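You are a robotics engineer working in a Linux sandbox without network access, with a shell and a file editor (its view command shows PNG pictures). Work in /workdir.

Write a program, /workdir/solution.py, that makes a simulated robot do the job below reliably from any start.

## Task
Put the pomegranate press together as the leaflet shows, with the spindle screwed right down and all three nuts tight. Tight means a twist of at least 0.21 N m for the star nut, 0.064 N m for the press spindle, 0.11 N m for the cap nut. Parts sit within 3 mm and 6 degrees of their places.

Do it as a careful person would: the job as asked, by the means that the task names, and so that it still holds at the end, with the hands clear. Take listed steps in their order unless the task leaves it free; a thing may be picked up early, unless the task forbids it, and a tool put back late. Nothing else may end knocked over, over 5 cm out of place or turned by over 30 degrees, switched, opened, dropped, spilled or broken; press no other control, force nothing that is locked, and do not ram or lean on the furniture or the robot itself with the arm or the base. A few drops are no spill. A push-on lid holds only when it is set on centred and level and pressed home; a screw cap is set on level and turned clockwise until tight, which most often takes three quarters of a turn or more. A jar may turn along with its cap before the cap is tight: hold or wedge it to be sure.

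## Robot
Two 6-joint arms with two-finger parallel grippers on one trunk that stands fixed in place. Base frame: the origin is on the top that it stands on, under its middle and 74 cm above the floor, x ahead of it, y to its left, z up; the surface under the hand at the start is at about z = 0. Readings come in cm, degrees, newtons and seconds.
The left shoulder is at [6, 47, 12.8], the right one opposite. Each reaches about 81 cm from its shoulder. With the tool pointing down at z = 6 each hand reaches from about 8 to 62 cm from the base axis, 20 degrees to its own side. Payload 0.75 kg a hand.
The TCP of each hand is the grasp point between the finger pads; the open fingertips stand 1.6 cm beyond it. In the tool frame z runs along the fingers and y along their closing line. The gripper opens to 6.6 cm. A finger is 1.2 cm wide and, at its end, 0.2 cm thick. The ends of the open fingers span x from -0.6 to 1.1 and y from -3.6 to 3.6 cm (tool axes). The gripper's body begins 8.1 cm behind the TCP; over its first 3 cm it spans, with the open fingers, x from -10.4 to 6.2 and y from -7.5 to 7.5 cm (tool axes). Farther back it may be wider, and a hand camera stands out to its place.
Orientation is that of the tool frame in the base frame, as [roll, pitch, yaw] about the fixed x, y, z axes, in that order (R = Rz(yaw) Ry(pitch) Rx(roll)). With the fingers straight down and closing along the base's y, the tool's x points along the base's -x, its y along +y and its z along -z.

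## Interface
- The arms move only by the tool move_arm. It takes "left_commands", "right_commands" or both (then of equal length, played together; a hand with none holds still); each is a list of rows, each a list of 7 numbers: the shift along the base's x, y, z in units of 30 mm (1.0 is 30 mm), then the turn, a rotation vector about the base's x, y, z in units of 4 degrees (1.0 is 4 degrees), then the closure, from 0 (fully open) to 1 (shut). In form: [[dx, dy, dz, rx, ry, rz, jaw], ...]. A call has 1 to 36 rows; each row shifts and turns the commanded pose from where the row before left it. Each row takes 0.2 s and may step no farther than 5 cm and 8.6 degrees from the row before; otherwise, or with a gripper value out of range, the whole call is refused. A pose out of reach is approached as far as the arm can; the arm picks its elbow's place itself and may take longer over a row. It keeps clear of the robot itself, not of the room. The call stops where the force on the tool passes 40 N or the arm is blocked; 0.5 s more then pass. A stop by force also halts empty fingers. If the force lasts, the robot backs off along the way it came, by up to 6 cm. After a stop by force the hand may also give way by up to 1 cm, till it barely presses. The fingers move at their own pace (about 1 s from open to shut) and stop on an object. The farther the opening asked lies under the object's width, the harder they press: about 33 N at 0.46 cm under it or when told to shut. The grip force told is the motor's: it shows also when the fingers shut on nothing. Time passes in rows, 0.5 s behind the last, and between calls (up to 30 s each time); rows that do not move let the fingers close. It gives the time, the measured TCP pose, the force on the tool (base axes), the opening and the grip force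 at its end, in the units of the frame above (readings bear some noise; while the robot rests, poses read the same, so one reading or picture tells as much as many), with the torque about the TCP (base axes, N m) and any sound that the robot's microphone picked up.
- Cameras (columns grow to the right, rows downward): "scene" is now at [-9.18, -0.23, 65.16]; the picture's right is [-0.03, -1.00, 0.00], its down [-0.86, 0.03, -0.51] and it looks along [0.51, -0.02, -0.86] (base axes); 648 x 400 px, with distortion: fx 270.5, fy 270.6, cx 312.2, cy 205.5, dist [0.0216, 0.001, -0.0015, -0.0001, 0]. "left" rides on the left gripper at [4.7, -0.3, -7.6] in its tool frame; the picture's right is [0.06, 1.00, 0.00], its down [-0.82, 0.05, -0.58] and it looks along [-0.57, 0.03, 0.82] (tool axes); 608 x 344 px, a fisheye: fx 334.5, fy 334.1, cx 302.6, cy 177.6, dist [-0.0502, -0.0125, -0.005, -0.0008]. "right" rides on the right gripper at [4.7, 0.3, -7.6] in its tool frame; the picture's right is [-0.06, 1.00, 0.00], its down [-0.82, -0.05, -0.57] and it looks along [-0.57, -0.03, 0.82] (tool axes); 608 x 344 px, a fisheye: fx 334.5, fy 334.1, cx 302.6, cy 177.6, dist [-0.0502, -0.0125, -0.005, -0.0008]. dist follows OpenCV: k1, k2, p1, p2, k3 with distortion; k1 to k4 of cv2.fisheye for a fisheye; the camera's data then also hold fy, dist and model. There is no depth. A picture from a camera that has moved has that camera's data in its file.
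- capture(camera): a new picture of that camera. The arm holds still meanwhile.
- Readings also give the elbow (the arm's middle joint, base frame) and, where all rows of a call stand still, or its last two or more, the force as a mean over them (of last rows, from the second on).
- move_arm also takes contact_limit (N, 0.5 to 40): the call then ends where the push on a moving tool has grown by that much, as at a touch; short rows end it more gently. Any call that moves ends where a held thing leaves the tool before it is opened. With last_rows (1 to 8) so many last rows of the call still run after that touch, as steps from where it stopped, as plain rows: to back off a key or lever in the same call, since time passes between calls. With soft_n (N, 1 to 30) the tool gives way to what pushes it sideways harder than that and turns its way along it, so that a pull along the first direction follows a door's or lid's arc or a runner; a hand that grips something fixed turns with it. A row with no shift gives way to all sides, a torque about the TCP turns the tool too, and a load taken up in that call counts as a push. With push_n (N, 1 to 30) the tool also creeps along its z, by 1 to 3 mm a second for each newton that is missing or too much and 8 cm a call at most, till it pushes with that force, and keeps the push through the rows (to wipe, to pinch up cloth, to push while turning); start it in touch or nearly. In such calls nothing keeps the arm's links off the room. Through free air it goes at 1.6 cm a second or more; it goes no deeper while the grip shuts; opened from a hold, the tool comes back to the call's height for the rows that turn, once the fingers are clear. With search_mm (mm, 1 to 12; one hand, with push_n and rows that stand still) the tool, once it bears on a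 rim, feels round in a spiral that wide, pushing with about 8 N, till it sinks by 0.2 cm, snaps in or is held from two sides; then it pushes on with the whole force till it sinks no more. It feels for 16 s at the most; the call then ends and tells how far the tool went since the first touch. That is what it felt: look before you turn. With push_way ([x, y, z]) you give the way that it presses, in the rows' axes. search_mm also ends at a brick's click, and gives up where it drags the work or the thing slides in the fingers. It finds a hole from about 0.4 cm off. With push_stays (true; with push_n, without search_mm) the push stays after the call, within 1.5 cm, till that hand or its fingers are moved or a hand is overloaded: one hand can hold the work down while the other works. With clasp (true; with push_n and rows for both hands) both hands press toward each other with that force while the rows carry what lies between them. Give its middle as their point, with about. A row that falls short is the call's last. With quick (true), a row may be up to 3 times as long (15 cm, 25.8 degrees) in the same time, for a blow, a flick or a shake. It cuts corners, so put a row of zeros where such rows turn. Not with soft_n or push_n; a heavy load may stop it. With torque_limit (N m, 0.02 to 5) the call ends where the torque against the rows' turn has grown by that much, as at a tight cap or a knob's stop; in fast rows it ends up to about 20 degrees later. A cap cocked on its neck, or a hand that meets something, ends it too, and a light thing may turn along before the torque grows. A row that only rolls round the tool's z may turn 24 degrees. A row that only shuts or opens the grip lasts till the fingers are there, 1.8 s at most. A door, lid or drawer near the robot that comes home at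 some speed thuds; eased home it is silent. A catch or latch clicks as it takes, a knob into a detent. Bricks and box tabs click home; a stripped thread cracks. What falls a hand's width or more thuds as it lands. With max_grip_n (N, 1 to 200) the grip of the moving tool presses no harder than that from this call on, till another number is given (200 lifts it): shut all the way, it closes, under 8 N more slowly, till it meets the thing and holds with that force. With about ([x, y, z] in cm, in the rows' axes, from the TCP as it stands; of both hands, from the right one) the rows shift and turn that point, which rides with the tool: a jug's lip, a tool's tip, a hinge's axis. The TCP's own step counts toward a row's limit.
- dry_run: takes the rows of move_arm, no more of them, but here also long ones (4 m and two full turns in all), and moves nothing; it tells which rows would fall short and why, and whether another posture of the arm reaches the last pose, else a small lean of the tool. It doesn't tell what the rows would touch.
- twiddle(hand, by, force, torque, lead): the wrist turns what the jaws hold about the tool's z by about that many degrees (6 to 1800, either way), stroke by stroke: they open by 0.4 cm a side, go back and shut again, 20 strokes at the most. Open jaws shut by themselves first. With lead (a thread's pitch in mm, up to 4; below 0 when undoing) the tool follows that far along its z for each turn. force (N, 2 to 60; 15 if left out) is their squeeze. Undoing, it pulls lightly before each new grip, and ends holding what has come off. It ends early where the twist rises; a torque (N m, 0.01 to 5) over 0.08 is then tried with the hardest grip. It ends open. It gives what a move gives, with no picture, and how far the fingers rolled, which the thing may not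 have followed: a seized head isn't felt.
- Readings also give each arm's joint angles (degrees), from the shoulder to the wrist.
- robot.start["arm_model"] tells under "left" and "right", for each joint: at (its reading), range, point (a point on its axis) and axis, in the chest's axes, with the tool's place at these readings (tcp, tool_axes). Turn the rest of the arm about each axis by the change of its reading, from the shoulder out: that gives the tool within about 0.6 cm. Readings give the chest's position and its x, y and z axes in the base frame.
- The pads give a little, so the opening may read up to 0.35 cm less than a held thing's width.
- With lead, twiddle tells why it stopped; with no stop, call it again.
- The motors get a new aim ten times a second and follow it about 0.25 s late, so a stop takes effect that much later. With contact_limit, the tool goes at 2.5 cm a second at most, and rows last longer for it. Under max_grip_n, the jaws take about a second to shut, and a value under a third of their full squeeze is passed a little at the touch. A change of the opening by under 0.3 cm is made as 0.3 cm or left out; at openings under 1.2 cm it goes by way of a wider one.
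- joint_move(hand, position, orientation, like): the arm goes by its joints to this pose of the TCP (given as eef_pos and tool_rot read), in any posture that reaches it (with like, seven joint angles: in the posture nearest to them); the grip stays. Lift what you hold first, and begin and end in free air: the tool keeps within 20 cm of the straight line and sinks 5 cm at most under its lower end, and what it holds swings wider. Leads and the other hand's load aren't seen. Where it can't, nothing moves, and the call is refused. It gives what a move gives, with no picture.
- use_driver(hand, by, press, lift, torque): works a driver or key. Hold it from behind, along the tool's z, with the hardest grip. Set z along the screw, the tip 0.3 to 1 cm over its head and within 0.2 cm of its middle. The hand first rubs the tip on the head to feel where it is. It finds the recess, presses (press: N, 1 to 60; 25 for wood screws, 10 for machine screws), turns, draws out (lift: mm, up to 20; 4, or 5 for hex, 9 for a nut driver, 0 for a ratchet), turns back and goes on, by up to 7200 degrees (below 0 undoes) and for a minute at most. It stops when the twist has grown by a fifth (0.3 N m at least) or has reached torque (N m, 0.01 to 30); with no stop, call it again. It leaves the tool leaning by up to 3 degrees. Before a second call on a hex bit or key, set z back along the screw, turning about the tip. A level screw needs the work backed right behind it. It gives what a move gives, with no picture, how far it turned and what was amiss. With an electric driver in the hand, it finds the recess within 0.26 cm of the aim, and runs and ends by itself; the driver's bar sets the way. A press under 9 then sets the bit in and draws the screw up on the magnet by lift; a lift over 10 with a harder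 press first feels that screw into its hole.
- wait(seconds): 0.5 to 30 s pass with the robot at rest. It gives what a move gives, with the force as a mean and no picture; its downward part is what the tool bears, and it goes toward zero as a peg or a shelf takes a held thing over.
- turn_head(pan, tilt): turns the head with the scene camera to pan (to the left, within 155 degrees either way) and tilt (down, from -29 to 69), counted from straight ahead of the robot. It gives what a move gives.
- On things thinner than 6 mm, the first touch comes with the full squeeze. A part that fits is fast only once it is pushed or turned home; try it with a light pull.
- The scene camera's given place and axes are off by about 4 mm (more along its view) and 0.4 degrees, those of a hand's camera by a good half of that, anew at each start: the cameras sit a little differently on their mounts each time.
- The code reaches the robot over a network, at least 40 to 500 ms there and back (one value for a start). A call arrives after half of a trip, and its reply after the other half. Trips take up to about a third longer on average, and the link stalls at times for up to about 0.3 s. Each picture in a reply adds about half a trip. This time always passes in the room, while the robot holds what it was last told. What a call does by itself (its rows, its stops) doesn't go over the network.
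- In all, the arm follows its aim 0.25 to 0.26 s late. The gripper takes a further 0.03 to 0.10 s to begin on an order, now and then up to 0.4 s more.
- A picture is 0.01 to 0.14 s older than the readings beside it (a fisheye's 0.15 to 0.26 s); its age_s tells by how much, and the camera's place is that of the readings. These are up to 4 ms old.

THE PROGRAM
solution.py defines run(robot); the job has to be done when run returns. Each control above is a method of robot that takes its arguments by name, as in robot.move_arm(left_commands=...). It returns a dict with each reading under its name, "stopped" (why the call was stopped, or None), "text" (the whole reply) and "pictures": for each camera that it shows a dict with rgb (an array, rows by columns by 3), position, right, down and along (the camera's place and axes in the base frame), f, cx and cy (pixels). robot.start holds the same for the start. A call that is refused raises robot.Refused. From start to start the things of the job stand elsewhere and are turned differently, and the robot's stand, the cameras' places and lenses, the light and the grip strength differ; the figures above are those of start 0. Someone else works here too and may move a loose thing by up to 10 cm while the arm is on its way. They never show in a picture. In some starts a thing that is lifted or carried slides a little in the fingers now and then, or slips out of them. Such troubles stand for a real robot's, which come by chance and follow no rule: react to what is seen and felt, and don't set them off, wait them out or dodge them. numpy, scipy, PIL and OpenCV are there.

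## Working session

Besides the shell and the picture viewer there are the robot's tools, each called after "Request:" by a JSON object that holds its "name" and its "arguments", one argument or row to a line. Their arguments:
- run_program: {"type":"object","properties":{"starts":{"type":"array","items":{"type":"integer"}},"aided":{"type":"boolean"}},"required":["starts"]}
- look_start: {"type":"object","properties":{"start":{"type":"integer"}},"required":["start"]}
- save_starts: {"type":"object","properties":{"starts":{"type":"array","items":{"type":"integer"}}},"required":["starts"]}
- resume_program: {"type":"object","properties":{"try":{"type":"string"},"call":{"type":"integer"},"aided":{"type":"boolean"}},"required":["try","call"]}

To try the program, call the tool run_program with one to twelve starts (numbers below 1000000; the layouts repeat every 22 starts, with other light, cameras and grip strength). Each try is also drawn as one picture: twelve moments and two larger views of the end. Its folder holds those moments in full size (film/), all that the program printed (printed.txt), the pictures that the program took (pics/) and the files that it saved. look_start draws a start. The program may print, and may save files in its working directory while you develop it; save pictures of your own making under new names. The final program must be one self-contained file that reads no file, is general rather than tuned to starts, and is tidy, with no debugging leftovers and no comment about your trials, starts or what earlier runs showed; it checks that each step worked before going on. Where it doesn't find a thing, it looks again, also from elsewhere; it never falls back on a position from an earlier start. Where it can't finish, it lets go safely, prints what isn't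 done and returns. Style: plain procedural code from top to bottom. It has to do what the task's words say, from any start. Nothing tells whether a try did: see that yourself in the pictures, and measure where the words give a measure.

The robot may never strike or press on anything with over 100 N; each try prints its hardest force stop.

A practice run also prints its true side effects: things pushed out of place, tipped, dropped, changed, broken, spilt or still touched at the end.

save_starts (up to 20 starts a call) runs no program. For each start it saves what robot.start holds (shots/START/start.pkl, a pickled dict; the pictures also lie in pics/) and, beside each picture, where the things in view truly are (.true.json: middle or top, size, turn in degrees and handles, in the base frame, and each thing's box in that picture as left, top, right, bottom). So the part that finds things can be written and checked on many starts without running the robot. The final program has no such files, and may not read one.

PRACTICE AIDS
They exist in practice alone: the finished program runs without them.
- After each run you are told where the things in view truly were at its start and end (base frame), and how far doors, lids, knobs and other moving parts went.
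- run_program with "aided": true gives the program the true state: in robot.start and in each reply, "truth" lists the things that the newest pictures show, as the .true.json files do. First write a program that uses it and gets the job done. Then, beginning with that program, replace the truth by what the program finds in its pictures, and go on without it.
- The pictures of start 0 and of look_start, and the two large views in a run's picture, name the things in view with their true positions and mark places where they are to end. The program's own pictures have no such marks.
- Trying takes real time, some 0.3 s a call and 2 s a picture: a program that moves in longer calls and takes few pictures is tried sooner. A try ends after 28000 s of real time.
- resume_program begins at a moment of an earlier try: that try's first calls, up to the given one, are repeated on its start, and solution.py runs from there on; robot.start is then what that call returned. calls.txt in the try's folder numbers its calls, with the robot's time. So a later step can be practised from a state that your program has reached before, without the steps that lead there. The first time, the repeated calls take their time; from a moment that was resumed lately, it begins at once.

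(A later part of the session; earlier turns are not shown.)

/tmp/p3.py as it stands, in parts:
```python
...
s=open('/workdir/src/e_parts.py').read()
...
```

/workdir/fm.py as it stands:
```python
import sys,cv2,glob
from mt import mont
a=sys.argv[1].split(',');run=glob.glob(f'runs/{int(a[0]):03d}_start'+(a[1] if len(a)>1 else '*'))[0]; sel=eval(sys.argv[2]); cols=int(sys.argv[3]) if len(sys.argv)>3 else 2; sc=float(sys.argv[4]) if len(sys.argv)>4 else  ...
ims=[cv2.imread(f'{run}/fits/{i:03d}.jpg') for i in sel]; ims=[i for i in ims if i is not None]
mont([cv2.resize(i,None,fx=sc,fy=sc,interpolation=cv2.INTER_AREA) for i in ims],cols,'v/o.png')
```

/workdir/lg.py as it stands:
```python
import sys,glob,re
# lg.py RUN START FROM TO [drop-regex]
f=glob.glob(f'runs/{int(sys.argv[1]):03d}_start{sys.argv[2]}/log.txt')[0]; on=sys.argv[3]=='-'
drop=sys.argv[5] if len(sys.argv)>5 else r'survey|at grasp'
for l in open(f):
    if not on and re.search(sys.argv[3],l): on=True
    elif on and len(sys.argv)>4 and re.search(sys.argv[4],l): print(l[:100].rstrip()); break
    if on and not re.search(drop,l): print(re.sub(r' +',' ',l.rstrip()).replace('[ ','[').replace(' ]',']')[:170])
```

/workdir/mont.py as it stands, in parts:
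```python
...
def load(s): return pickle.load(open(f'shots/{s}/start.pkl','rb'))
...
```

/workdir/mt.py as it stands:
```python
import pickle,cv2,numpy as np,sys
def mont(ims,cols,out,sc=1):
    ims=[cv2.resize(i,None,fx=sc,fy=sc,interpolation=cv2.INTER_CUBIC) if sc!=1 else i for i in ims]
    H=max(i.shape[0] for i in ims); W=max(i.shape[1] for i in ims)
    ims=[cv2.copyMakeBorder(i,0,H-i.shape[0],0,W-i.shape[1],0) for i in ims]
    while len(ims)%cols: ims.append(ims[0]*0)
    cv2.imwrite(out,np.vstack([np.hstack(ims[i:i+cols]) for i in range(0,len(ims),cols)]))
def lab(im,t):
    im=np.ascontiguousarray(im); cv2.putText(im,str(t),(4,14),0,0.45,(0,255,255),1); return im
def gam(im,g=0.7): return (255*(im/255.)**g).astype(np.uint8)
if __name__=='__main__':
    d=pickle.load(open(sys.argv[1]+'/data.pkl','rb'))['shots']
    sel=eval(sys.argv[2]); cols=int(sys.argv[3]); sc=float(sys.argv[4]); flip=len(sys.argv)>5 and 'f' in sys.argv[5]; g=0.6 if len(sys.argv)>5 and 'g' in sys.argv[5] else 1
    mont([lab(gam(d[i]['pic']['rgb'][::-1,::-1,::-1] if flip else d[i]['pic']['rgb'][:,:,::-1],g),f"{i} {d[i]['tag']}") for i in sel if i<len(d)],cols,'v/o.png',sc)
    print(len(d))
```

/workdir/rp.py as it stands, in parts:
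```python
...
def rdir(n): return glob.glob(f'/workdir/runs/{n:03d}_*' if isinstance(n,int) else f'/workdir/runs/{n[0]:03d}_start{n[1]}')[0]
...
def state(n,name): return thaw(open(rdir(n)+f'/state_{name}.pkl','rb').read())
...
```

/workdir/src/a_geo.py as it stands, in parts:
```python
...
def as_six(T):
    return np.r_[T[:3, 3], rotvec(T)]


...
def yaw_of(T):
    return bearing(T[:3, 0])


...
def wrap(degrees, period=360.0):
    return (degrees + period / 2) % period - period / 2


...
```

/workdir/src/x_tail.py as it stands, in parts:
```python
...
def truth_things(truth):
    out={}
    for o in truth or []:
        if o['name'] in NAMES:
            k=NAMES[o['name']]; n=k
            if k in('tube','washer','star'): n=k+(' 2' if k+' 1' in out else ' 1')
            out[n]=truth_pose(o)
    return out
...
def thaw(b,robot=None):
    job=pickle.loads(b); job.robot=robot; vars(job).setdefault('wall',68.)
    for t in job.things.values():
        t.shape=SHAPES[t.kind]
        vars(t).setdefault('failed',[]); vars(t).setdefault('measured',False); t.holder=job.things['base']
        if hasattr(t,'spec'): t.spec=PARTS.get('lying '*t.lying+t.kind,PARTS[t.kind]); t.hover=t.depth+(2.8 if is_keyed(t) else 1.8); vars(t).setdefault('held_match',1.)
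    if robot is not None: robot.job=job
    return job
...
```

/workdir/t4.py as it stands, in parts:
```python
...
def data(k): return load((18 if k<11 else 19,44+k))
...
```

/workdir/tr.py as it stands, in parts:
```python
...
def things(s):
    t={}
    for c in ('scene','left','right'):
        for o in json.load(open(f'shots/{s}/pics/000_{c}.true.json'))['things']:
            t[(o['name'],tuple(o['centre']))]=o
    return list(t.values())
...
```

```bash
cd /workdir && cut -c1-220 runs/034_start207/log.txt | head -50; echo ------; python lg.py 34 216 '== catcher' 'zzz' | cut -c1-220 | head -70
```

```text
  survey {'cup': 0.31, 'disc': 0.53, 'cap': 0.24, 'basket': 0.27, 'catcher': 0.62, 'star 1': 0.34, 'star 2': 0.34, 'grip': 0.33, 'plunger': 0.41} ['spindle']
  calibrated right [4.94 1.51 2.71 1.78 1.19 1.7  2.2 ] [ 0.08 -0.53 -0.23  3.63  2.66 -0.38  0.88  0.47  0.53 -0.11 -0.13 -0.08]
  sweep ['spindle'] {'spindle': 0.25}
  rack 0.2 [ 1.65 -1.11 -0.05  0.04 -0.13  1.98]
  spindle 0.81 [ 49.52 -39.89   2.08] 101
== ready call 37 shot 12 t=100.1
  grasp 2.98
  look 0.12 0.62 [-2.53  2.8  -0.06] 0
Trouble: the cup is not where it was seen.
  ? call 39 shot 13 t 108.8 est [ 51.7  -22.75  -0.  ] [([51.1, -22.0, 0.0], 0)]
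  survey {'disc': 0.8, 'cup': 0.29, 'catcher': 0.93, 'star 1': 0.54, 'cap': 0.35, 'star 2': 0.44, 'basket': 0.41, 'grip': 0.5, 'plunger': 0.62} ['cup']
  survey {'cup': 0.31, 'disc': 0.8, 'catcher': 0.93, 'star 1': 0.53, 'cap': 0.35, 'star 2': 0.45, 'basket': 0.41, 'grip': 0.49, 'plunger': 0.61} ['cup']
  sweep ['cup'] {'cup': 0.51}
  survey {'disc': 0.8, 'cup': 0.3, 'catcher': 0.93, 'star 1': 0.52, 'star 2': 0.44, 'cap': 0.35, 'basket': 0.41, 'grip': 0.49, 'plunger': 0.61} []
  grasp 2.98
  look 0.38 0.63 [-0.2  -0.19  0.07] 0
  look 0.38 0.87 [-0.05 -0.05 -0.01] 0
  look 0.35 0.66 [0.02 0.   0.01] 0
  at grasp [ 0.    0.08 -0.13] [ 0.03  0.02  0.12 -0.06 -0.38 -0.05]
  gap 4.62 9.1
   held 0.32 14 [-0.03 -0.11  0.08  0.02 -0.04  1.22]
  line up 0.12 [  0.33  -0.11   0.42   1.92 179.75  -0.03]
Trouble: the place of the cup is not seen as it should be.
  ? call 68 shot 23 t 195.4 est [ 27.88 -13.29   4.14] [([30.0, -14.4, 4.2], 1)]
   held 0.32 26 [-0.   -0.01 -0.02  0.14 -0.09  1.98]
  survey {'disc': 0.8, 'cup': 0.31, 'star 1': 0.52, 'catcher': 0.93, 'star 2': 0.42, 'cap': 0.35, 'basket': 0.41, 'grip': 0.5, 'plunger': 0.61} []
  grasp 2.98
  look 0.19 0.66 [-1.18  2.35 -0.03] 0
Trouble: the cup is not where it was seen.
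  ? call 82 shot 26 t 243.9 est [ 40.33 -50.35  -0.  ] [([39.7, -48.9, 0.0], 0)]
  survey {'catcher': 0.92, 'disc': 0.8, 'cup': 0.3, 'star 1': 0.53, 'cap': 0.35, 'star 2': 0.43, 'basket': 0.41, 'grip': 0.5, 'plunger': 0.62} ['cup']
  survey {'disc': 0.8, 'cup': 0.29, 'star 1': 0.51, 'catcher': 0.93, 'star 2': 0.42, 'cap': 0.35, 'basket': 0.41, 'grip': 0.49, 'plunger': 0.61} ['cup']
  sweep ['cup'] {'cup': 0.44}
  survey {'catcher': 0.93, 'disc': 0.8, 'cup': 0.29, 'star 1': 0.53, 'cap': 0.34, 'star 2': 0.45, 'basket': 0.41, 'grip': 0.49, 'plunger': 0.62} []
  grasp 2.98
  look 0.36 0.5 [-0.34 -0.06  0.02] 0
  look 0.33 0.69 [ 0.02 -0.01  0.01] 0
  look 0.31 0.49 [0.01 0.02 0.02] 0
  at grasp [ 0.05 -0.04  0.13] [-0.03  0.02 -0.15  0.21  0.09 -0.05]
  gap 4.66 9.5
   held 0.47 15 [-0.07 -0.11 -0.4   0.04 -3.24  1.09]
  line up 0.14 [  0.37  -0.11   0.9    1.68 176.78  -0.06]
Trouble: the place of the cup is not seen as it should be.
  ? call 108 shot 36 t 317.9 est [ 28.13 -13.75   3.05] [([29.5, -14.6, 3.2], 3)]
   held 0.3 26 [-0.   -0.    0.02 -0.   -0.08  0.28]
  survey {'disc': 0.8, 'cup': 0.32, 'catcher': 0.92, 'star 1': 0.51, 'star 2': 0.45, 'cap': 0.35, 'basket': 0.41, 'grip': 0.49, 'plunger': 0.61} []
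  grasp 2.98
  look 0.17 0.72 [-1.06  2.25 -0.02] 0
Trouble: the cup is not where it was seen.
  ? call 121 shot 39 t 357.1 est [ 39.88 -50.04  -0.  ] [([39.4, -48.7, 0.0], 0)]
------
== catcher call 95 shot 26 t=221.2
 grasp -9
 calibrated left [0.78 1.43 1.13 1.21 0.67] [0.01 -0.14 -0.13 1.89 -1.68 1.21 0.15 0.02 -0.05 -0.5 -0.05 -0.02]
 handover left 1.7 (0.24, array([14.5, 0.]))
 look 0.44 0.94 [0.02 0.04 0.04] 0
 look 0.39 0.9 [0.01 -0.01 0.02] 0
 look 0.4 0.85 [0. -0.02 0.03] 0
 gap 0.29 27.2
 held 0.42 78 [0.02 0.07 -0. 0.77 0.15 -2.42]
 look 0.27 0.71 [-0.6 -0.18 -0.18] -1
 look 0.28 0.72 [-0.44 -0.15 0.15] 0
 look 0.24 0.58 [-0.02 -0.01 0.05] 0
 gap 0.3 27.1
 !! 162 move_arm stopped in row 10 (right hand): the held thing left the tool; the commanded pose is now the measured one []
Trouble: the pan slipped out of the fingers.
 ? call 162 shot 41 t 388.8 est [16.44 -2.81 0.] [([13.3, -0.6, 0.0], 0)]
 grasp 1.49
 look 0.2 0.61 [-0.08 -0.96 0.04] 4
 look 0.1 0.52 [0.54 0.57 -0.06] 0
Trouble: the pan is not where it was seen.
 ? call 177 shot 45 t 440.7 est [15.92 -7.82 0.07] [([15.0, -6.3, 1.1], 8)]
 grasp 1.7
 look 0.19 0.61 [-0.33 0.73 -0.01] -6
Trouble: the pan is not where it was seen.
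 ? call 186 shot 48 t 476.3 est [15.99 -6.86 0.04] [([15.0, -6.3, 1.1], 8)]
 grasp 1.7
 look 0.15 0.55 [0.17 0.96 0.07] -4
Trouble: the pan is not where it was seen.
 ? call 194 shot 51 t 508.7 est [15.06 -6.92 -0.03] [([15.0, -6.3, 1.1], 8)]
 sweep ['pan'] {'pan': 0.3}
 grasp 1.5
 look 0.2 0.64 [-0.12 0.31 0.02] -4
 look 0.15 0.8 [-0.04 -0.53 -0.02] 0
 !! 224 move_arm stopped in row 4 (right hand): the force on the tool passed its limit at 41 N (the readings are from after the stop); the commanded pose is now the measu
 look 0.14 0.62 [-0.24 -0.25 0.04] -1
Trouble: the hand does not get to the pan.
 ? call 225 shot 62 t 606.9 est [15.06 -6.86 0.21] [([15.0, -6.2, 1.2], 9)]
 grasp 0.82
 look 0.2 0.56 [0.18 0.22 0.] 6
 look 0.12 0.79 [-0.13 0.36 -0.01] 1
 !! 247 move_arm stopped in row 4 (right hand): the force on the tool passed its limit at 40 N (the readings are from after the stop); the commanded pose is now the measu
 look 0.1 0.69 [-0.21 0.31 0.06] 0
Trouble: the pan is not where it was seen.
 ? call 248 shot 66 t 665.3 est [15.11 -6.28 0.2] [([15.0, -6.0, 1.2], 9)]
 sweep ['pan'] {'pan': 0.2}
 grasp 1.7
 look 0.13 0.4 [0.87 0.02 -0.04] -3
Trouble: the pan is not where it was seen.
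 ? call 273 shot 75 t 757.2 est [15.7 -5.81 0.06] [([15.0, -5.9, 1.1], 8)]
 sweep ['pan'] {}
 sweep ['pan'] {}
 sweep ['pan'] {}
 sweep ['pan'] {'pan': 0.28}
 grasp 1.69
 look 0.18 0.75 [0.22 0.2 -0.07] 4
Trouble: the pan is not where it was seen.
 ? call 303 shot 87 t 862.0 est [15.36 -5.76 0.12] [([15.0, -5.9, 1.1], 8)]
Not fitted: pan, disc, basket, plunger, tube 1, tube 2, bar, washer 1, washer 2, star 1, star 2, spindle, grip, cap.
```

```bash
cd /workdir && cat > calls.py <<'E'
import sys,pickle,glob,numpy as np
np.set_printoptions(precision=1,suppress=True,linewidth=220)
run,st,a,b=map(int,sys.argv[1:5]); side=sys.argv[5] if len(sys.argv)>5 else 'right'
L=pickle.load(open(f'runs/{run:03d}_start{st}/data.pkl','rb'))['log']
for i in range(a-1,min(b,len(L))):
    n,kw,r=L[i]; rows=kw.get(side+'_commands')
    if n=='capture': print(i+1,'capture',kw['camera']); continue
    d=''
    if rows: R=np.array(rows); d=f"{len(R)}r sh{R[:,:3].sum(0)*3} tu{R[:,3:6].sum(0)*4} jaw{R[-1,6]:.2f}"
    o={k:(round(v,2) if isinstance(v,float) else v) for k,v in kw.items() if 'commands' not in k and k not in('like','position','orientation')}
    print(i+1,n[:5],d,o or '',np.array(r[side+'_eef_pos']),np.array(r[side+'_tool_rot']),'F',np.array(r[side+'_force']),'gap',r[side+'_finger_gap'],r[side+'_finger_force'],(r['stopped'] or '')[:40],'SHORT'*('short' in r['text']))
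E
python calls.py 34 201 540 572
```

```text
540 move_ 5r sh[-0.   0.  -0.2] tu[0.1 0.6 0.1] jaw0.32  [35.5 -8.7 19.6] [-179.4   -2.  -175. ] F [3.1 2.1 1.8] gap 4.42 0.0  
541 move_ 5r sh[ 0.   0.  -0.2] tu[-0.1  0.1 -0.1] jaw0.32  [35.5 -8.7 19.1] [-179.    -2.1 -175.5] F [3.5 5.7 3.2] gap 4.42 0.1  
542 move_ 1r sh[-0.  -0.  -0.2] tu[-0.1  0.1 -0.3] jaw0.32  [35.6 -8.7 19.1] [-179.1   -2.  -175.5] F [5.9 7.6 9.4] gap 4.42 0.5  
543 move_ 9r sh[0. 0. 0.] tu[  3.8   0.4 197.5] jaw0.32  [35.6 -8.7 19.5] [179.4   2.   21.2] F [3.9 4.3 2.7] gap 4.42 0.0  
544 move_ 2r sh[0. 0. 0.] tu[0. 0. 0.] jaw1.00 {'max_grip_n': 5.0} [35.6 -8.7 19.5] [179.6   1.9  21.9] F [3.5 5.8 5.4] gap 2.82 5.1  
545 move_ 2r sh[0. 0. 0.] tu[0. 0. 0.] jaw1.00 {'max_grip_n': 5.0} [35.6 -8.7 19.4] [179.6   1.9  21.9] F [4.  6.6 4.6] gap 2.82 4.3  
546 move_ 14r sh[0. 0. 0.] tu[  -5.8   -0.7 -299.7] jaw1.00 {'torque_limit': 0.06} [35.5 -8.6 19.2] [-178.4    1.2   82.8] F [1.5 3.9 0.1] gap 2.72 5.9  
547 move_ 2r sh[0. 0. 0.] tu[0. 0. 0.] jaw0.38 {'max_grip_n': 200} [35.5 -8.7 19.2] [-178.4    1.4   82.4] F [4.  4.1 1.4] gap 4.1 0.0  
548 move_ 14r sh[0. 0. 0.] tu[  5.8   0.7 299.7] jaw0.38  [35.7 -8.9 19.3] [179.3   2.2  21.5] F [2.  1.  1.5] gap 4.1 0.1  
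549 move_ 2r sh[0. 0. 0.] tu[0. 0. 0.] jaw1.00 {'max_grip_n': 5.0} [35.4 -8.7 19.4] [179.6   2.3  22.4] F [-1.4  0.6  0.9] gap 2.75 4.4  
550 move_ 2r sh[0. 0. 0.] tu[0. 0. 0.] jaw1.00 {'max_grip_n': 5.0} [35.4 -8.7 19.4] [179.6   2.3  22.4] F [-1.5  0.3  0. ] gap 2.75 3.8  
551 move_ 14r sh[0. 0. 0.] tu[  -5.8   -0.7 -300. ] jaw1.00 {'torque_limit': 0.06} [35.5 -8.6 19.1] [-178.3    1.4   83.3] F [2.2 5.4 2.9] gap 2.72 3.9  
552 move_ 2r sh[0. 0. 0.] tu[0. 0. 0.] jaw0.38 {'max_grip_n': 200} [35.6 -8.6 19.1] [-178.3    1.5   82.6] F [ 1.1  1.8 -0.4] gap 4.13 0.1  
553 move_ 14r sh[0. 0. 0.] tu[  5.8   0.7 299.5] jaw0.38  [35.6 -8.8 19.2] [179.3   2.4  21. ] F [-0.2  0.3 -0.1] gap 4.13 0.1  
554 move_ 2r sh[0. 0. 0.] tu[0. 0. 0.] jaw1.00 {'max_grip_n': 5.0} [35.5 -8.6 19.2] [179.5   2.1  21.8] F [4.8 7.  4.1] gap 2.72 4.3  
555 move_ 2r sh[0. 0. 0.] tu[0. 0. 0.] jaw1.00 {'max_grip_n': 5.0} [35.5 -8.6 19.2] [179.5   2.1  21.8] F [4.  6.8 3.1] gap 2.72 5.6  
556 move_ 14r sh[0. 0. 0.] tu[  -5.8   -0.7 -299.5] jaw1.00 {'torque_limit': 0.06} [35.5 -8.6 19.1] [-178.3    1.2   83.3] F [6.3 7.5 3.4] gap 2.75 5.3  
557 move_ 2r sh[0. 0. 0.] tu[0. 0. 0.] jaw0.38 {'max_grip_n': 200} [35.5 -8.6 19.1] [-178.4    1.3   82.2] F [2.8 4.2 2.9] gap 4.13 0.0  
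558 move_ 14r sh[0. 0. 0.] tu[  5.8   0.7 300. ] jaw0.38  [35.6 -8.9 19.4] [179.1   2.1  21.2] F [-2.8 -4.2 -2.6] gap 4.16 0.1  
559 move_ 2r sh[0. 0. 0.] tu[0. 0. 0.] jaw1.00 {'max_grip_n': 5.0} [35.6 -8.9 19.4] [179.3   2.2  22.2] F [-4.3 -5.4 -2.6] gap 0.0 0.0  
560 move_ 2r sh[0. 0. 0.] tu[0. 0. 0.] jaw0.30 {'max_grip_n': 200} [35.6 -8.9 19.4] [179.2   2.1  22.2] F [-1.7 -2.5 -0.4] gap 4.64 0.0  
561 move_ 10r sh[ 0.  -0.2  3.8] tu[-0.4 -0.4  0.2] jaw0.30  [35.6 -9.  22.9] [178.6   2.4  22.2] F [-5.2 -5.3 -5.8] gap 4.64 0.1  
562 move_ 36r sh[ -0.4 -36.7   6.1] tu[   0.4   -0.8 -152.8] jaw0.30  [ 35.6 -45.7  29.5] [ 178.4   -1.  -129.8] F [ 6.  -0.4  5.1] gap 4.64 0.0  
563 move_ 17r sh[-9.  -7.7 -2.9] tu[  0.5   1.1 -62.5] jaw0.30  [ 26.1 -53.5  27.3] [179.2  -0.9 166.9] F [1.  0.1 1.1] gap 4.64 0.1  
564 turn_  {'pan': 0, 'tilt': 56} [ 26.1 -53.5  27.3] [179.2  -0.9 166.9] F [0.1 0.3 1. ] gap 4.64 0.1  
565 capture scene
566 capture right
567 joint  {'hand': 'right'} [ 26.  -53.5  27. ] [179.2  -1.4 166.8] F [ 4.6 -1.   3.2] gap 4.64 0.1  
568 move_ 30r sh[ 9.5 44.3  0.5] tu[ 0.4  1.3 69.9] jaw0.30  [35.4 -9.1 26.5] [ 179.7   -3.5 -123.4] F [-1.7 -2.5 -1.9] gap 4.64 0.0  
569 capture right
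570 move_ 2r sh[0. 0. 0.] tu[0. 0. 0.] jaw0.32 {'max_grip_n': 200} [35.4 -9.  26.5] [ 179.7   -3.4 -123.4] F [-0.8 -1.4 -0.9] gap 4.64 0.1  
571 move_ 29r sh[ -8.7 -44.6  -0.2] tu[  0.6  -0.8 -69.8] jaw0.32  [ 26.5 -53.6  27.2] [179.6  -1.3 167. ] F [0.9 0.  1. ] gap 4.64 0.0  
572 turn_  {'pan': 0, 'tilt': 56} [ 26.5 -53.6  27.2] [179.6  -1.3 166.9] F [-0.9 -0.5  0.3] gap 4.64 0.0  
```

```bash
cd /workdir && ls runs/034_start207/fits | head -30 | tr '\n' ' '; python fm.py 34,207 '[4,5,6,7,8,9,10,13,21,22,23,20]' 3 0.55; grep -h calibrated runs/034_*/log.txt | cut -c1-200
```

```text
004.jpg 005.jpg 006.jpg 007.jpg 008.jpg 009.jpg 010.jpg 011.jpg 012.jpg 013.jpg 016.jpg 018.jpg 019.jpg 020.jpg 021.jpg 022.jpg 023.jpg 024.jpg 026.jpg 029.jpg 031.jpg 032.jpg 033.jpg 034.jpg 035.jpg 036.jpg 037.jpg 039.jpg 042.jpg 044.jpg   calibrated right [1.03 0.62 1.75 1.62 1.27 2.11 1.12] [-0.01 -0.2   0.4  -2.06 -0.6  -1.09  0.04  0.06 -0.07 -0.19  0.02 -0.14]
  calibrated left [4.55 0.87 2.06 1.9  1.02] [ 0.07  0.03 -0.64 -1.03  2.42  3.39 -0.12  0.42  0.29 -0.1   0.03  0.05]
  calibrated right [1.52 1.35 1.66 0.71 2.46 1.27 1.58] [-0.   -0.24  0.01 -2.29 -0.2  -2.91  0.34 -0.08 -0.33 -0.28 -0.45  0.04]
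  calibrated left [1.18 0.79 0.43 0.89 0.84] [ 0.01 -0.2  -0.09  1.11 -0.96 -0.85  0.25  0.17  0.08 -0.44 -0.25  0.08]
  calibrated right [1.64 2.11 2.37 3.22 1.54 1.33 1.96] [-0.01 -0.32  0.16 -0.34 -1.78  4.84 -0.06 -0.07 -0.21 -0.17 -0.37 -0.07]
  calibrated left [1.23 2.84 1.93 0.79 2.18] [ 0.04  0.03 -0.47  0.81  0.13 -0.09  0.44  0.38  0.12 -0.32 -0.57 -0.2 ]
  calibrated right [2.72 2.05 1.59 1.59 2.32 0.95 0.87] [ 0.01 -0.02 -0.15 -1.15  2.32 -2.37 -0.41  0.1  -0.02 -0.22  0.11 -0.22]
  calibrated left [0.98 1.24 3.77 0.85 0.8 ] [ 0.01 -0.23 -0.19 -2.23  3.65 -0.72  0.39  0.08  0.05 -0.17 -0.48  0.06]
  calibrated right [1.11 1.37 0.89 2.05 1.24 2.15 1.15] [ 0.02 -0.26  0.06  0.26 -1.84  3.06 -0.05  0.05 -0.17  0.06 -0.06 -0.11]
  calibrated left [0.93 0.97 0.78 0.64 0.55] [-0.01 -0.13  0.02  6.99  0.05  1.18 -0.05 -0.06  0.16 -0.46 -0.16 -0.04]
  calibrated right [4.94 1.51 2.71 1.78 1.19 1.7  2.2 ] [ 0.08 -0.53 -0.23  3.63  2.66 -0.38  0.88  0.47  0.53 -0.11 -0.13 -0.08]
  calibrated right [0.98 1.06 2.43 1.96 1.09 0.95 0.61] [-0.   -0.05  0.07 -2.25  1.79 -2.23  0.11  0.15 -0.13 -0.26 -0.18 -0.05]
  calibrated left [1.05 1.24 1.37 0.86 0.65] [-0.   -0.2  -0.15  0.3   0.88 -2.72  0.09  0.31 -0.02 -0.49 -0.3   0.  ]
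  calibrated right [0.38 0.98 1.46 2.35 1.52 1.35 2.04] [ 0.01 -0.03 -0.06 -0.04  1.83 -0.11  0.16 -0.03 -0.08 -0.25 -0.1  -0.03]
  calibrated left [1.19 0.73 1.21 1.07 0.55] [ 0.   -0.17  0.08  2.39 -2.07 -0.45  0.65  0.09  0.03 -0.37 -0.26  0.07]
  calibrated right [1.44 1.2  0.88 1.2  2.2  2.27 1.03] [ 0.01  0.01 -0.11 -2.33 -0.77 -0.96 -0.12  0.1  -0.18 -0.24  0.17  0.  ]
  calibrated left [0.46 1.44 0.76 0.79 0.44] [ 0.   -0.23 -0.22 -0.06 -1.53  2.34  0.26  0.19  0.15 -0.24  0.09  0.06]
  calibrated right [1.3  0.39 1.32 1.28 2.25 0.9  1.51] [ 0.02 -0.1  -0.13 -0.45 -0.19  5.69 -0.    0.   -0.19 -0.07 -0.19 -0.08]
  calibrated left [1.33 0.37 1.16 1.07 0.38] [ 0.   -0.09 -0.19 -0.26  1.8   1.08  0.32  0.16  0.16 -0.05 -0.21 -0.03]
  calibrated right [2.   1.29 1.19 2.66 1.41 1.26 2.88] [ 0.01 -0.02  0.11 -1.49  0.37 -1.14 -0.2  -0.04 -0.21 -0.08 -0.2  -0.1 ]
  calibrated left [0.78 1.43 1.13 1.21 0.67] [ 0.01 -0.14 -0.13  1.89 -1.68  1.21  0.15  0.02 -0.05 -0.5  -0.05 -0.02]
  calibrated right [5.07 1.14 1.29 1.62 2.29 1.24 1.34] [ 0.06 -0.29  0.29 -6.06  0.02  0.12  0.45 -0.27 -0.4  -0.64 -0.23 -0.12]
  calibrated left [2.5  1.49 1.18 0.75 0.99] [-0.    0.05 -0.28  0.62  1.68  2.09  0.22  0.25  0.09  0.47 -0.04  0.21]
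```

View /workdir/v/o.png

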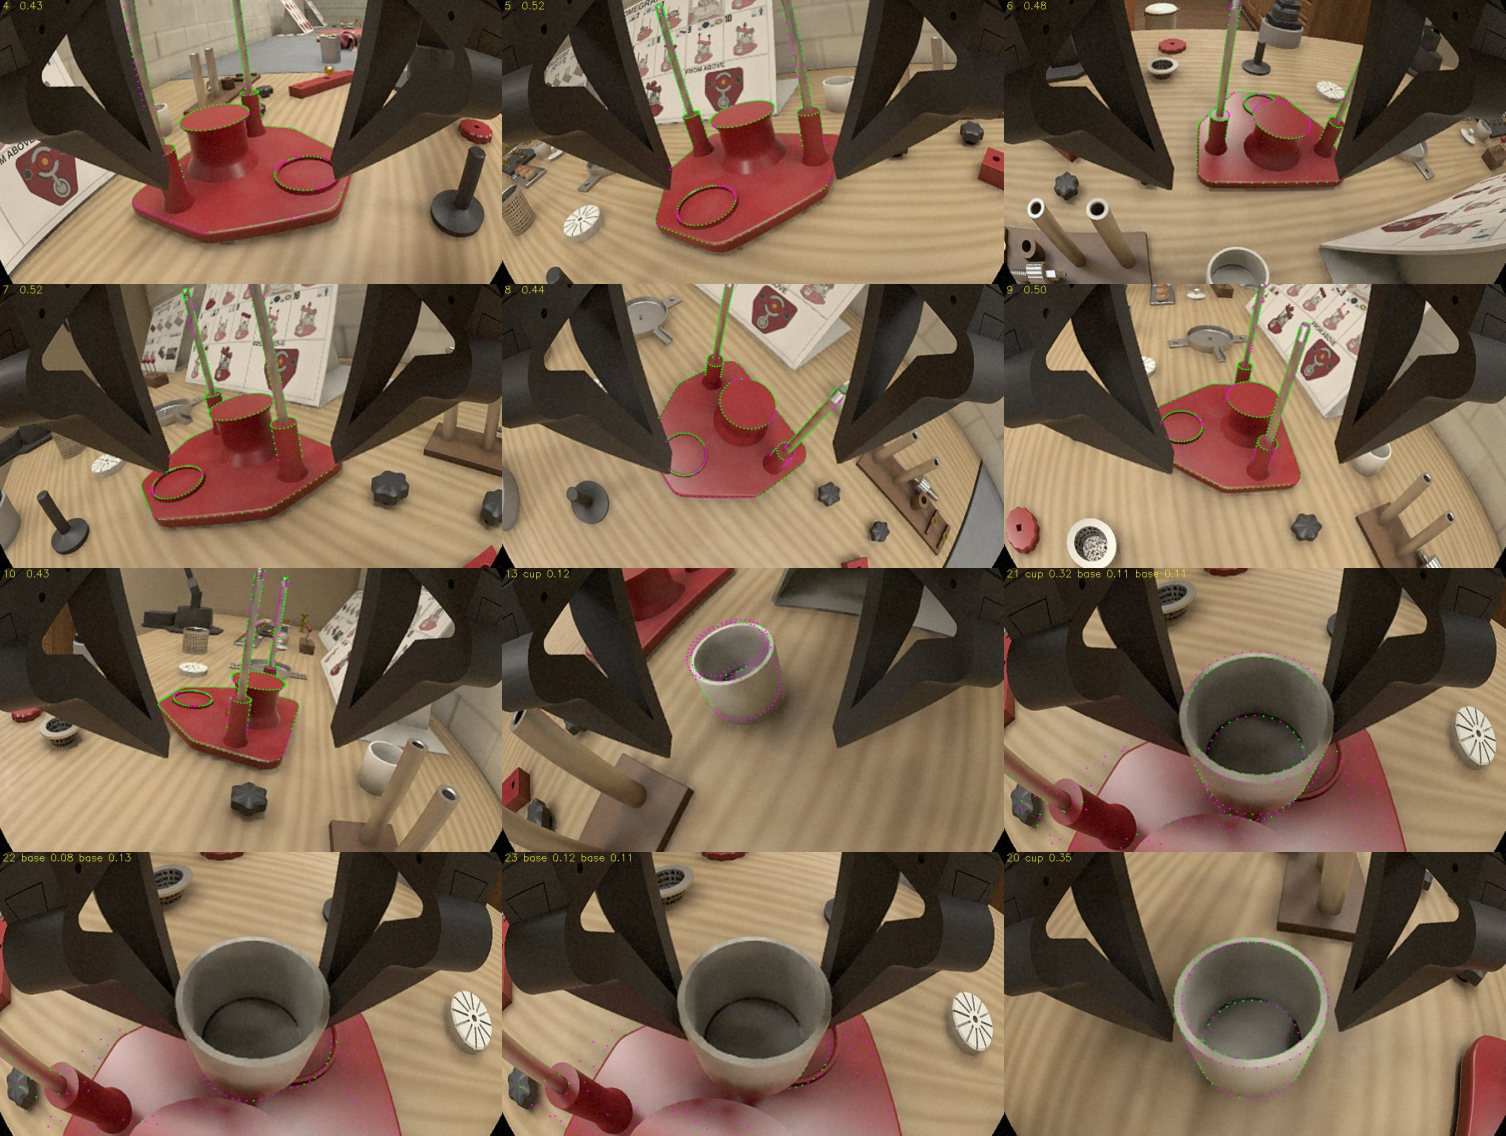

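```bash
cd /workdir && cat > q30.py <<'E'
exec(open('rp.py').read())
for d in sorted(glob.glob('runs/034_start*')):
    st=int(d.split('start')[1]); run=(34,st)
    j0=thaw(pickle.load(open(d+'/shots/004.pkl','rb'))['job']); j=state(run,'ready'); s=pickle.load(open(d+'/shots/000.pkl','rb'))
    B=truth_things(s['truth'])['base']
    print(st,'head-true',(j0.things['base'].T-B)[:2,3],'cal-true',(j.things['base'].T-B)[:2,3],round(wrap(yaw_of(j.things['base'].T)-yaw_of(B)),1),'hs',j.head_shift[:2],'mount',j.arms['right'].mount[:3,3])
run=(34,207)
for i in range(4,12):
    j=thaw(pickle.load(open(rdir(run)+f'/shots/{i:03d}.pkl','rb'))['job']); print(i,as_six(j.things['base'].T)[[0,1,5]],j.arms['right'].errors,j.arms['right'].q)
E
python q30.py; cat src/c_arm.py
```

```text
198 head-true [-0.72  0.5 ] cal-true [ 0.38 -0.49] -0.6 hs [ 1.1  -0.99] mount [ 4.57  0.27 -7.41]
199 head-true [-0.27  0.1 ] cal-true [ 0.43 -0.55] -0.9 hs [ 0.7  -0.65] mount [ 4.58  0.43 -7.57]
201 head-true [0.66 0.49] cal-true [ 0.56 -0.09] -0.1 hs [-0.1  -0.59] mount [ 4.66  0.11 -7.57]
203 head-true [0.36 0.28] cal-true [-0.32 -0.31] -0.8 hs [-0.68 -0.59] mount [ 4.81  0.56 -7.27]
205 head-true [1.22 0.21] cal-true [0.62 0.08] 0.2 hs [-0.6  -0.13] mount [ 4.53  0.28 -7.46]
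207 head-true [ 0.06 -0.84] cal-true [-1.69  1.19] 2.1 hs [0. 0.] mount [ 5.    0.2  -7.61]
210 head-true [ 1.   -0.37] cal-true [-0.24 -0.57] -0.5 hs [-1.24 -0.21] mount [ 4.34  0.34 -7.02]
211 head-true [ 0.59 -0.22] cal-true [-0.6   0.03] 0.0 hs [-1.19  0.24] mount [ 4.46  0.25 -7.28]
213 head-true [0.19 0.4 ] cal-true [ 0.93 -0.58] -1.1 hs [ 0.74 -0.98] mount [ 4.59  0.44 -7.24]
214 head-true [-0.37  0.02] cal-true [ 0.3  -0.09] -0.0 hs [ 0.67 -0.11] mount [ 4.4   0.2  -7.26]
216 head-true [ 0.1  -0.26] cal-true [ 0.19 -0.33] -1.0 hs [ 0.1  -0.07] mount [ 4.56  0.46 -7.26]
218 head-true [0.36 0.17] cal-true [ 1.11 -1.49] -1.8 hs [ 0.75 -1.66] mount [ 4.67  0.41 -7.55]
4 [  36.23  -14.71 -100.7 ] [0. 0. 0. 0. 0. 0. 0. 0. 0. 0. 0. 0.] [ 75.51  48.32  44.26 -27.31 105.4  139.84]
5 [ 35.64 -14.05 -97.41] [-0.5  -0.38 -0.1   3.23  2.4  -0.95 -0.48 -0.23  0.06 -0.1   0.04 -0.05] [ 70.93 -23.39 143.54 -29.72  31.31  67.51]
6 [ 35.2  -13.67 -97.06] [-0.24 -0.93  0.08  3.52  2.58  0.8  -0.15  0.65  0.52 -0.12 -0.79 -1.1 ] [  23.99   32.36   54.3    11.92   94.27 -144.91]
7 [ 34.52 -13.01 -96.01] [-0.41 -0.85  0.07  3.55  2.56 -0.57  1.38  0.55  0.47 -0.51 -0.46  0.03] [ 29.87 -23.88 143.34  30.1   37.78 -44.09]
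8 [ 34.3  -12.72 -95.68] [-0.15 -0.82  0.06  3.67  2.54 -0.48  1.62  0.58  0.39  0.04 -0.5   0.01] [ 62.14   3.53  85.07 -13.11 101.52  11.85]
9 [ 34.27 -12.67 -95.64] [-0.02 -0.73  0.05  3.65  2.56 -0.38  1.45  0.49  0.32  0.14 -0.33 -0.01] [ 43.05 -25.77 123.33  -8.06  65.21 -32.78]
10 [ 34.3  -12.63 -95.62] [-0.   -0.69 -0.02  3.69  2.59 -0.41  1.4   0.52  0.39  0.16 -0.31 -0.04] [   2.2    -4.96  122.4    31.93   61.44 -119.52]
11 [ 34.48 -12.68 -95.86] [ 0.08 -0.53 -0.23  3.63  2.66 -0.38  0.88  0.47  0.53 -0.11 -0.13 -0.08] [12.11 12.58 86.91 -3.57 93.6   1.25]
from a_geo import *
# ---------------------------------------------------------------- arm geometry

UPPER_ARM, FOREARM, WRIST_TO_TCP, CRANK = 30.594, 30.0, 19.97, 11.25
SHOULDER = {"left": np.array([6.0, 47.0, 12.8]), "right": np.array([6.0, -47.0, 12.8])}
JOINT_LOW = np.array([-165.0, -98, 5, -120, 6, -170])
JOINT_HIGH = np.array([165.0, 66, 172, 120, 123.5, 170])
JOINT_MIDDLE = np.array([0.0, 0, 90, 0, 85, 0])


def nod(degrees):
    c, s = np.cos(np.radians(degrees)), np.sin(np.radians(degrees))
    return np.array([[c, 0, s, 0], [0, 1, 0, 0], [-s, 0, c, 0], [0, 0, 0, 1.0]])


def arm_links(side, q):
    """Frames of the upper arm, the forearm and the tool."""
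    upper = pose(SHOULDER[side]) @ spin(q[0]) @ nod(q[1] + CRANK)
    fore = upper @ pose(UP * UPPER_ARM) @ nod(q[2] - CRANK)
    return upper, fore, fore @ pose(UP * FOREARM) @ spin(q[3]) @ nod(q[4]) @ spin(q[5]) @ pose(UP * WRIST_TO_TCP)


def forward(side, q):
    return arm_links(side, q)[2]


def inverse(side, T, stretch=1.0):
    """Joint angles with the elbow up, or None where the wrist does not reach."""
    wrist = T[:3, 3] - T[:3, 2] * WRIST_TO_TCP - SHOULDER[side]
    cosine = (wrist @ wrist - UPPER_ARM ** 2 - FOREARM ** 2) / (2 * UPPER_ARM * FOREARM)
    if abs(cosine) > stretch:
        return None
    bend = np.arccos(np.clip(cosine, -1, 1))
    rise = np.arctan2(norm(wrist[:2]), wrist[2]) - np.arctan2(FOREARM * np.sin(bend), UPPER_ARM + FOREARM * cosine)
    waist, rise, bend = bearing(wrist), np.degrees(rise), np.degrees(bend)
    M = (spin(waist) @ nod(rise + bend)).T @ T
    return np.array([waist, rise - CRANK, bend + CRANK, bearing(M[:2, 2]), tilt_of(M), bearing((-M[2, 0], M[2, 1]))])


def within_limits(q, margin=0.0):
    return q is not None and bool(np.all(q > JOINT_LOW + margin) and np.all(q < JOINT_HIGH - margin))


def true_pose(arm, q):
    """Where the tool really is at these motor angles."""
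    return forward(arm.side, q + arm.errors[:6] + arm.errors[6:] * (q - JOINT_MIDDLE) / 100)


def hand_pose(arm):
    return true_pose(arm, arm.q)


def motor_angles(arm, T):
    q = inverse(arm.side, T)
    if q is None:
        return None
    return JOINT_MIDDLE + (q - arm.errors[:6] - JOINT_MIDDLE) / (1 + arm.errors[6:] / 100)


def tool_pose(point, azimuth, lean=0.0):
    """Fingers down, camera facing the azimuth; a lean swings the fingertips that way."""
    return flat(*point, azimuth) @ nod(180 - lean)


def read_pose(reply, side):
    return pose(reply[side + "_eef_pos"], Rotation.from_euler("xyz", reply[side + "_tool_rot"], degrees=True).as_matrix())
```

```bash
cd /workdir && python calls.py 34 216 150 165; python fm.py 34,216 '[37,38,39,40,41,43,44,45,48]' 3 0.55; python - <<'E'
import pickle
for i in range(36,46):
    s=pickle.load(open(f'/workdir/runs/034_start216/shots/{i:03d}.pkl','rb')); print(i,s['cam'],[(o['centre'],o['yaw'],o['tilt']) for o in s['truth'] if 'pan' in o['name']])
E
```

```text
150 move_ 9r sh[-0.4 -0.1 -2. ] tu[ 1.6 -0.3  0.2] jaw0.66  [15.3 -4.   2.5] [-178.8   20.4   28. ] F [-0.4 -4.1  2.2] gap 2.21 0.0  
151 move_ 5r sh[-0.1 -0.1 -0.1] tu[-0.7  0.6  0. ] jaw0.66  [15.3 -4.   2.6] [-178.5   20.5   28.1] F [-1.3 -4.7  0.8] gap 2.23 0.0  
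152 move_ 5r sh[-0.  -0.  -0.2] tu[-0.2  0.1 -0.1] jaw0.66  [15.2 -4.   2.6] [-178.7   20.6   27.9] F [-0.8 -4.5  3.6] gap 2.21 0.2  
153 move_ 5r sh[-0.  -0.  -0.1] tu[-0.3  0.   0.1] jaw0.66  [15.2 -4.   2.6] [-178.8   20.7   28. ] F [0.5 0.  2.5] gap 2.23 0.0  
154 move_ 5r sh[-0.  -0.  -0.1] tu[-0.4  0.1 -0. ] jaw0.66  [15.2 -4.   2.6] [-178.9   21.    27.9] F [-2.5 -4.9  0.5] gap 2.23 0.1  
155 move_ 5r sh[ 0.  -0.  -0.1] tu[-0.2  0.3  0.1] jaw0.66  [15.3 -4.   2.6] [-178.8   21.3   28.3] F [-1.3 -6.3  4.9] gap 2.23 0.1  
156 capture right
157 move_ 2r sh[0. 0. 0.] tu[0. 0. 0.] jaw1.00 {'max_grip_n': 200} [15.3 -4.   2.6] [-179.1   21.2   28. ] F [-0.4 -5.   3.8] gap 0.3 27.3  
158 move_ 2r sh[0. 0. 0.] tu[0. 0. 0.] jaw1.00 {'max_grip_n': 200} [15.3 -3.9  2.6] [-179.1   21.2   28. ] F [-0.2 -4.2  3.8] gap 0.3 27.1  
159 move_ 7r sh[0.1 0.1 1.7] tu[ 0.1 -0.1 -0. ] jaw1.00  [15.5 -3.7  3.4] [-179.6   21.3   27.7] F [ 3.1  6.  -1.9] gap 0.29 27.3  
160 move_ 6r sh[-0.1 -0.1  0.4] tu[ 0.3 -0.1  0. ] jaw1.00  [15.3 -4.2  3.7] [-179.7   21.4   27.6] F [-1.5 -6.  -3.1] gap 0.29 26.5  
161 move_ 5r sh[0.1 0.2 0.2] tu[ 0.5 -0.1  0. ] jaw1.00  [15.4 -3.7  4.3] [-178.8   20.7   28.3] F [ 0.7  2.5 -1.4] gap 0.29 26.9  
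162 move_ 36r sh[11.8 -5.5 24.6] tu[  21.2  -15.7 -172.6] jaw1.00  [16.4 -6.8 13.8] [176.8  14.6   6.5] F [ 0.6  0.3 -0.4] gap 0.0 19.2 stopped in row 10 (right hand): the held 
163 move_ 2r sh[0. 0. 0.] tu[0. 0. 0.] jaw0.82 {'max_grip_n': 200} [16.4 -6.8 13.9] [176.8  14.7   6.5] F [ 0.7  0.2 -0.8] gap 1.2 0.0  
164 joint  {'hand': 'right'} [16.4 -6.8 13.9] [176.8  14.7   6.5] F [-0.9 -4.3 -1.9] gap 1.2 0.1  
165 move_ 34r sh[ 10.8 -47.   12.9] tu[ -13.9   -6.6 -205.3] jaw0.82  [ 27.  -53.6  27.7] [178.7   2.  160.8] F [-1.8 -0.1  0.1] gap 1.2 0.2  
36 left [([45.0, 13.3, 0.8], 95.0, 0)]
37 left [([45.0, 13.3, 0.8], 95.0, 0)]
38 left [([14.6, -0.4, 4.9], 87.0, 0)]
39 right [([14.9, -0.6, 0.8], 90.0, 0)]
40 right [([14.9, -0.6, 0.8], 90.0, 0)]
41 right [([14.9, -0.6, 0.8], 90.0, 0)]
42 scene [([16.7, -6.5, 1.7], 84.0, 8)]
43 scene [([16.7, -6.5, 1.7], 84.0, 8)]
44 right [([16.7, -6.5, 1.7], 84.0, 8)]
45 right [([16.7, -6.5, 1.7], 84.0, 8)][ WARN:0@0.023] global loadsave.cpp:275 findDecoder imread_('runs/034_start216/fits/043.jpg'): can't open/read file: check file path/integrity
```

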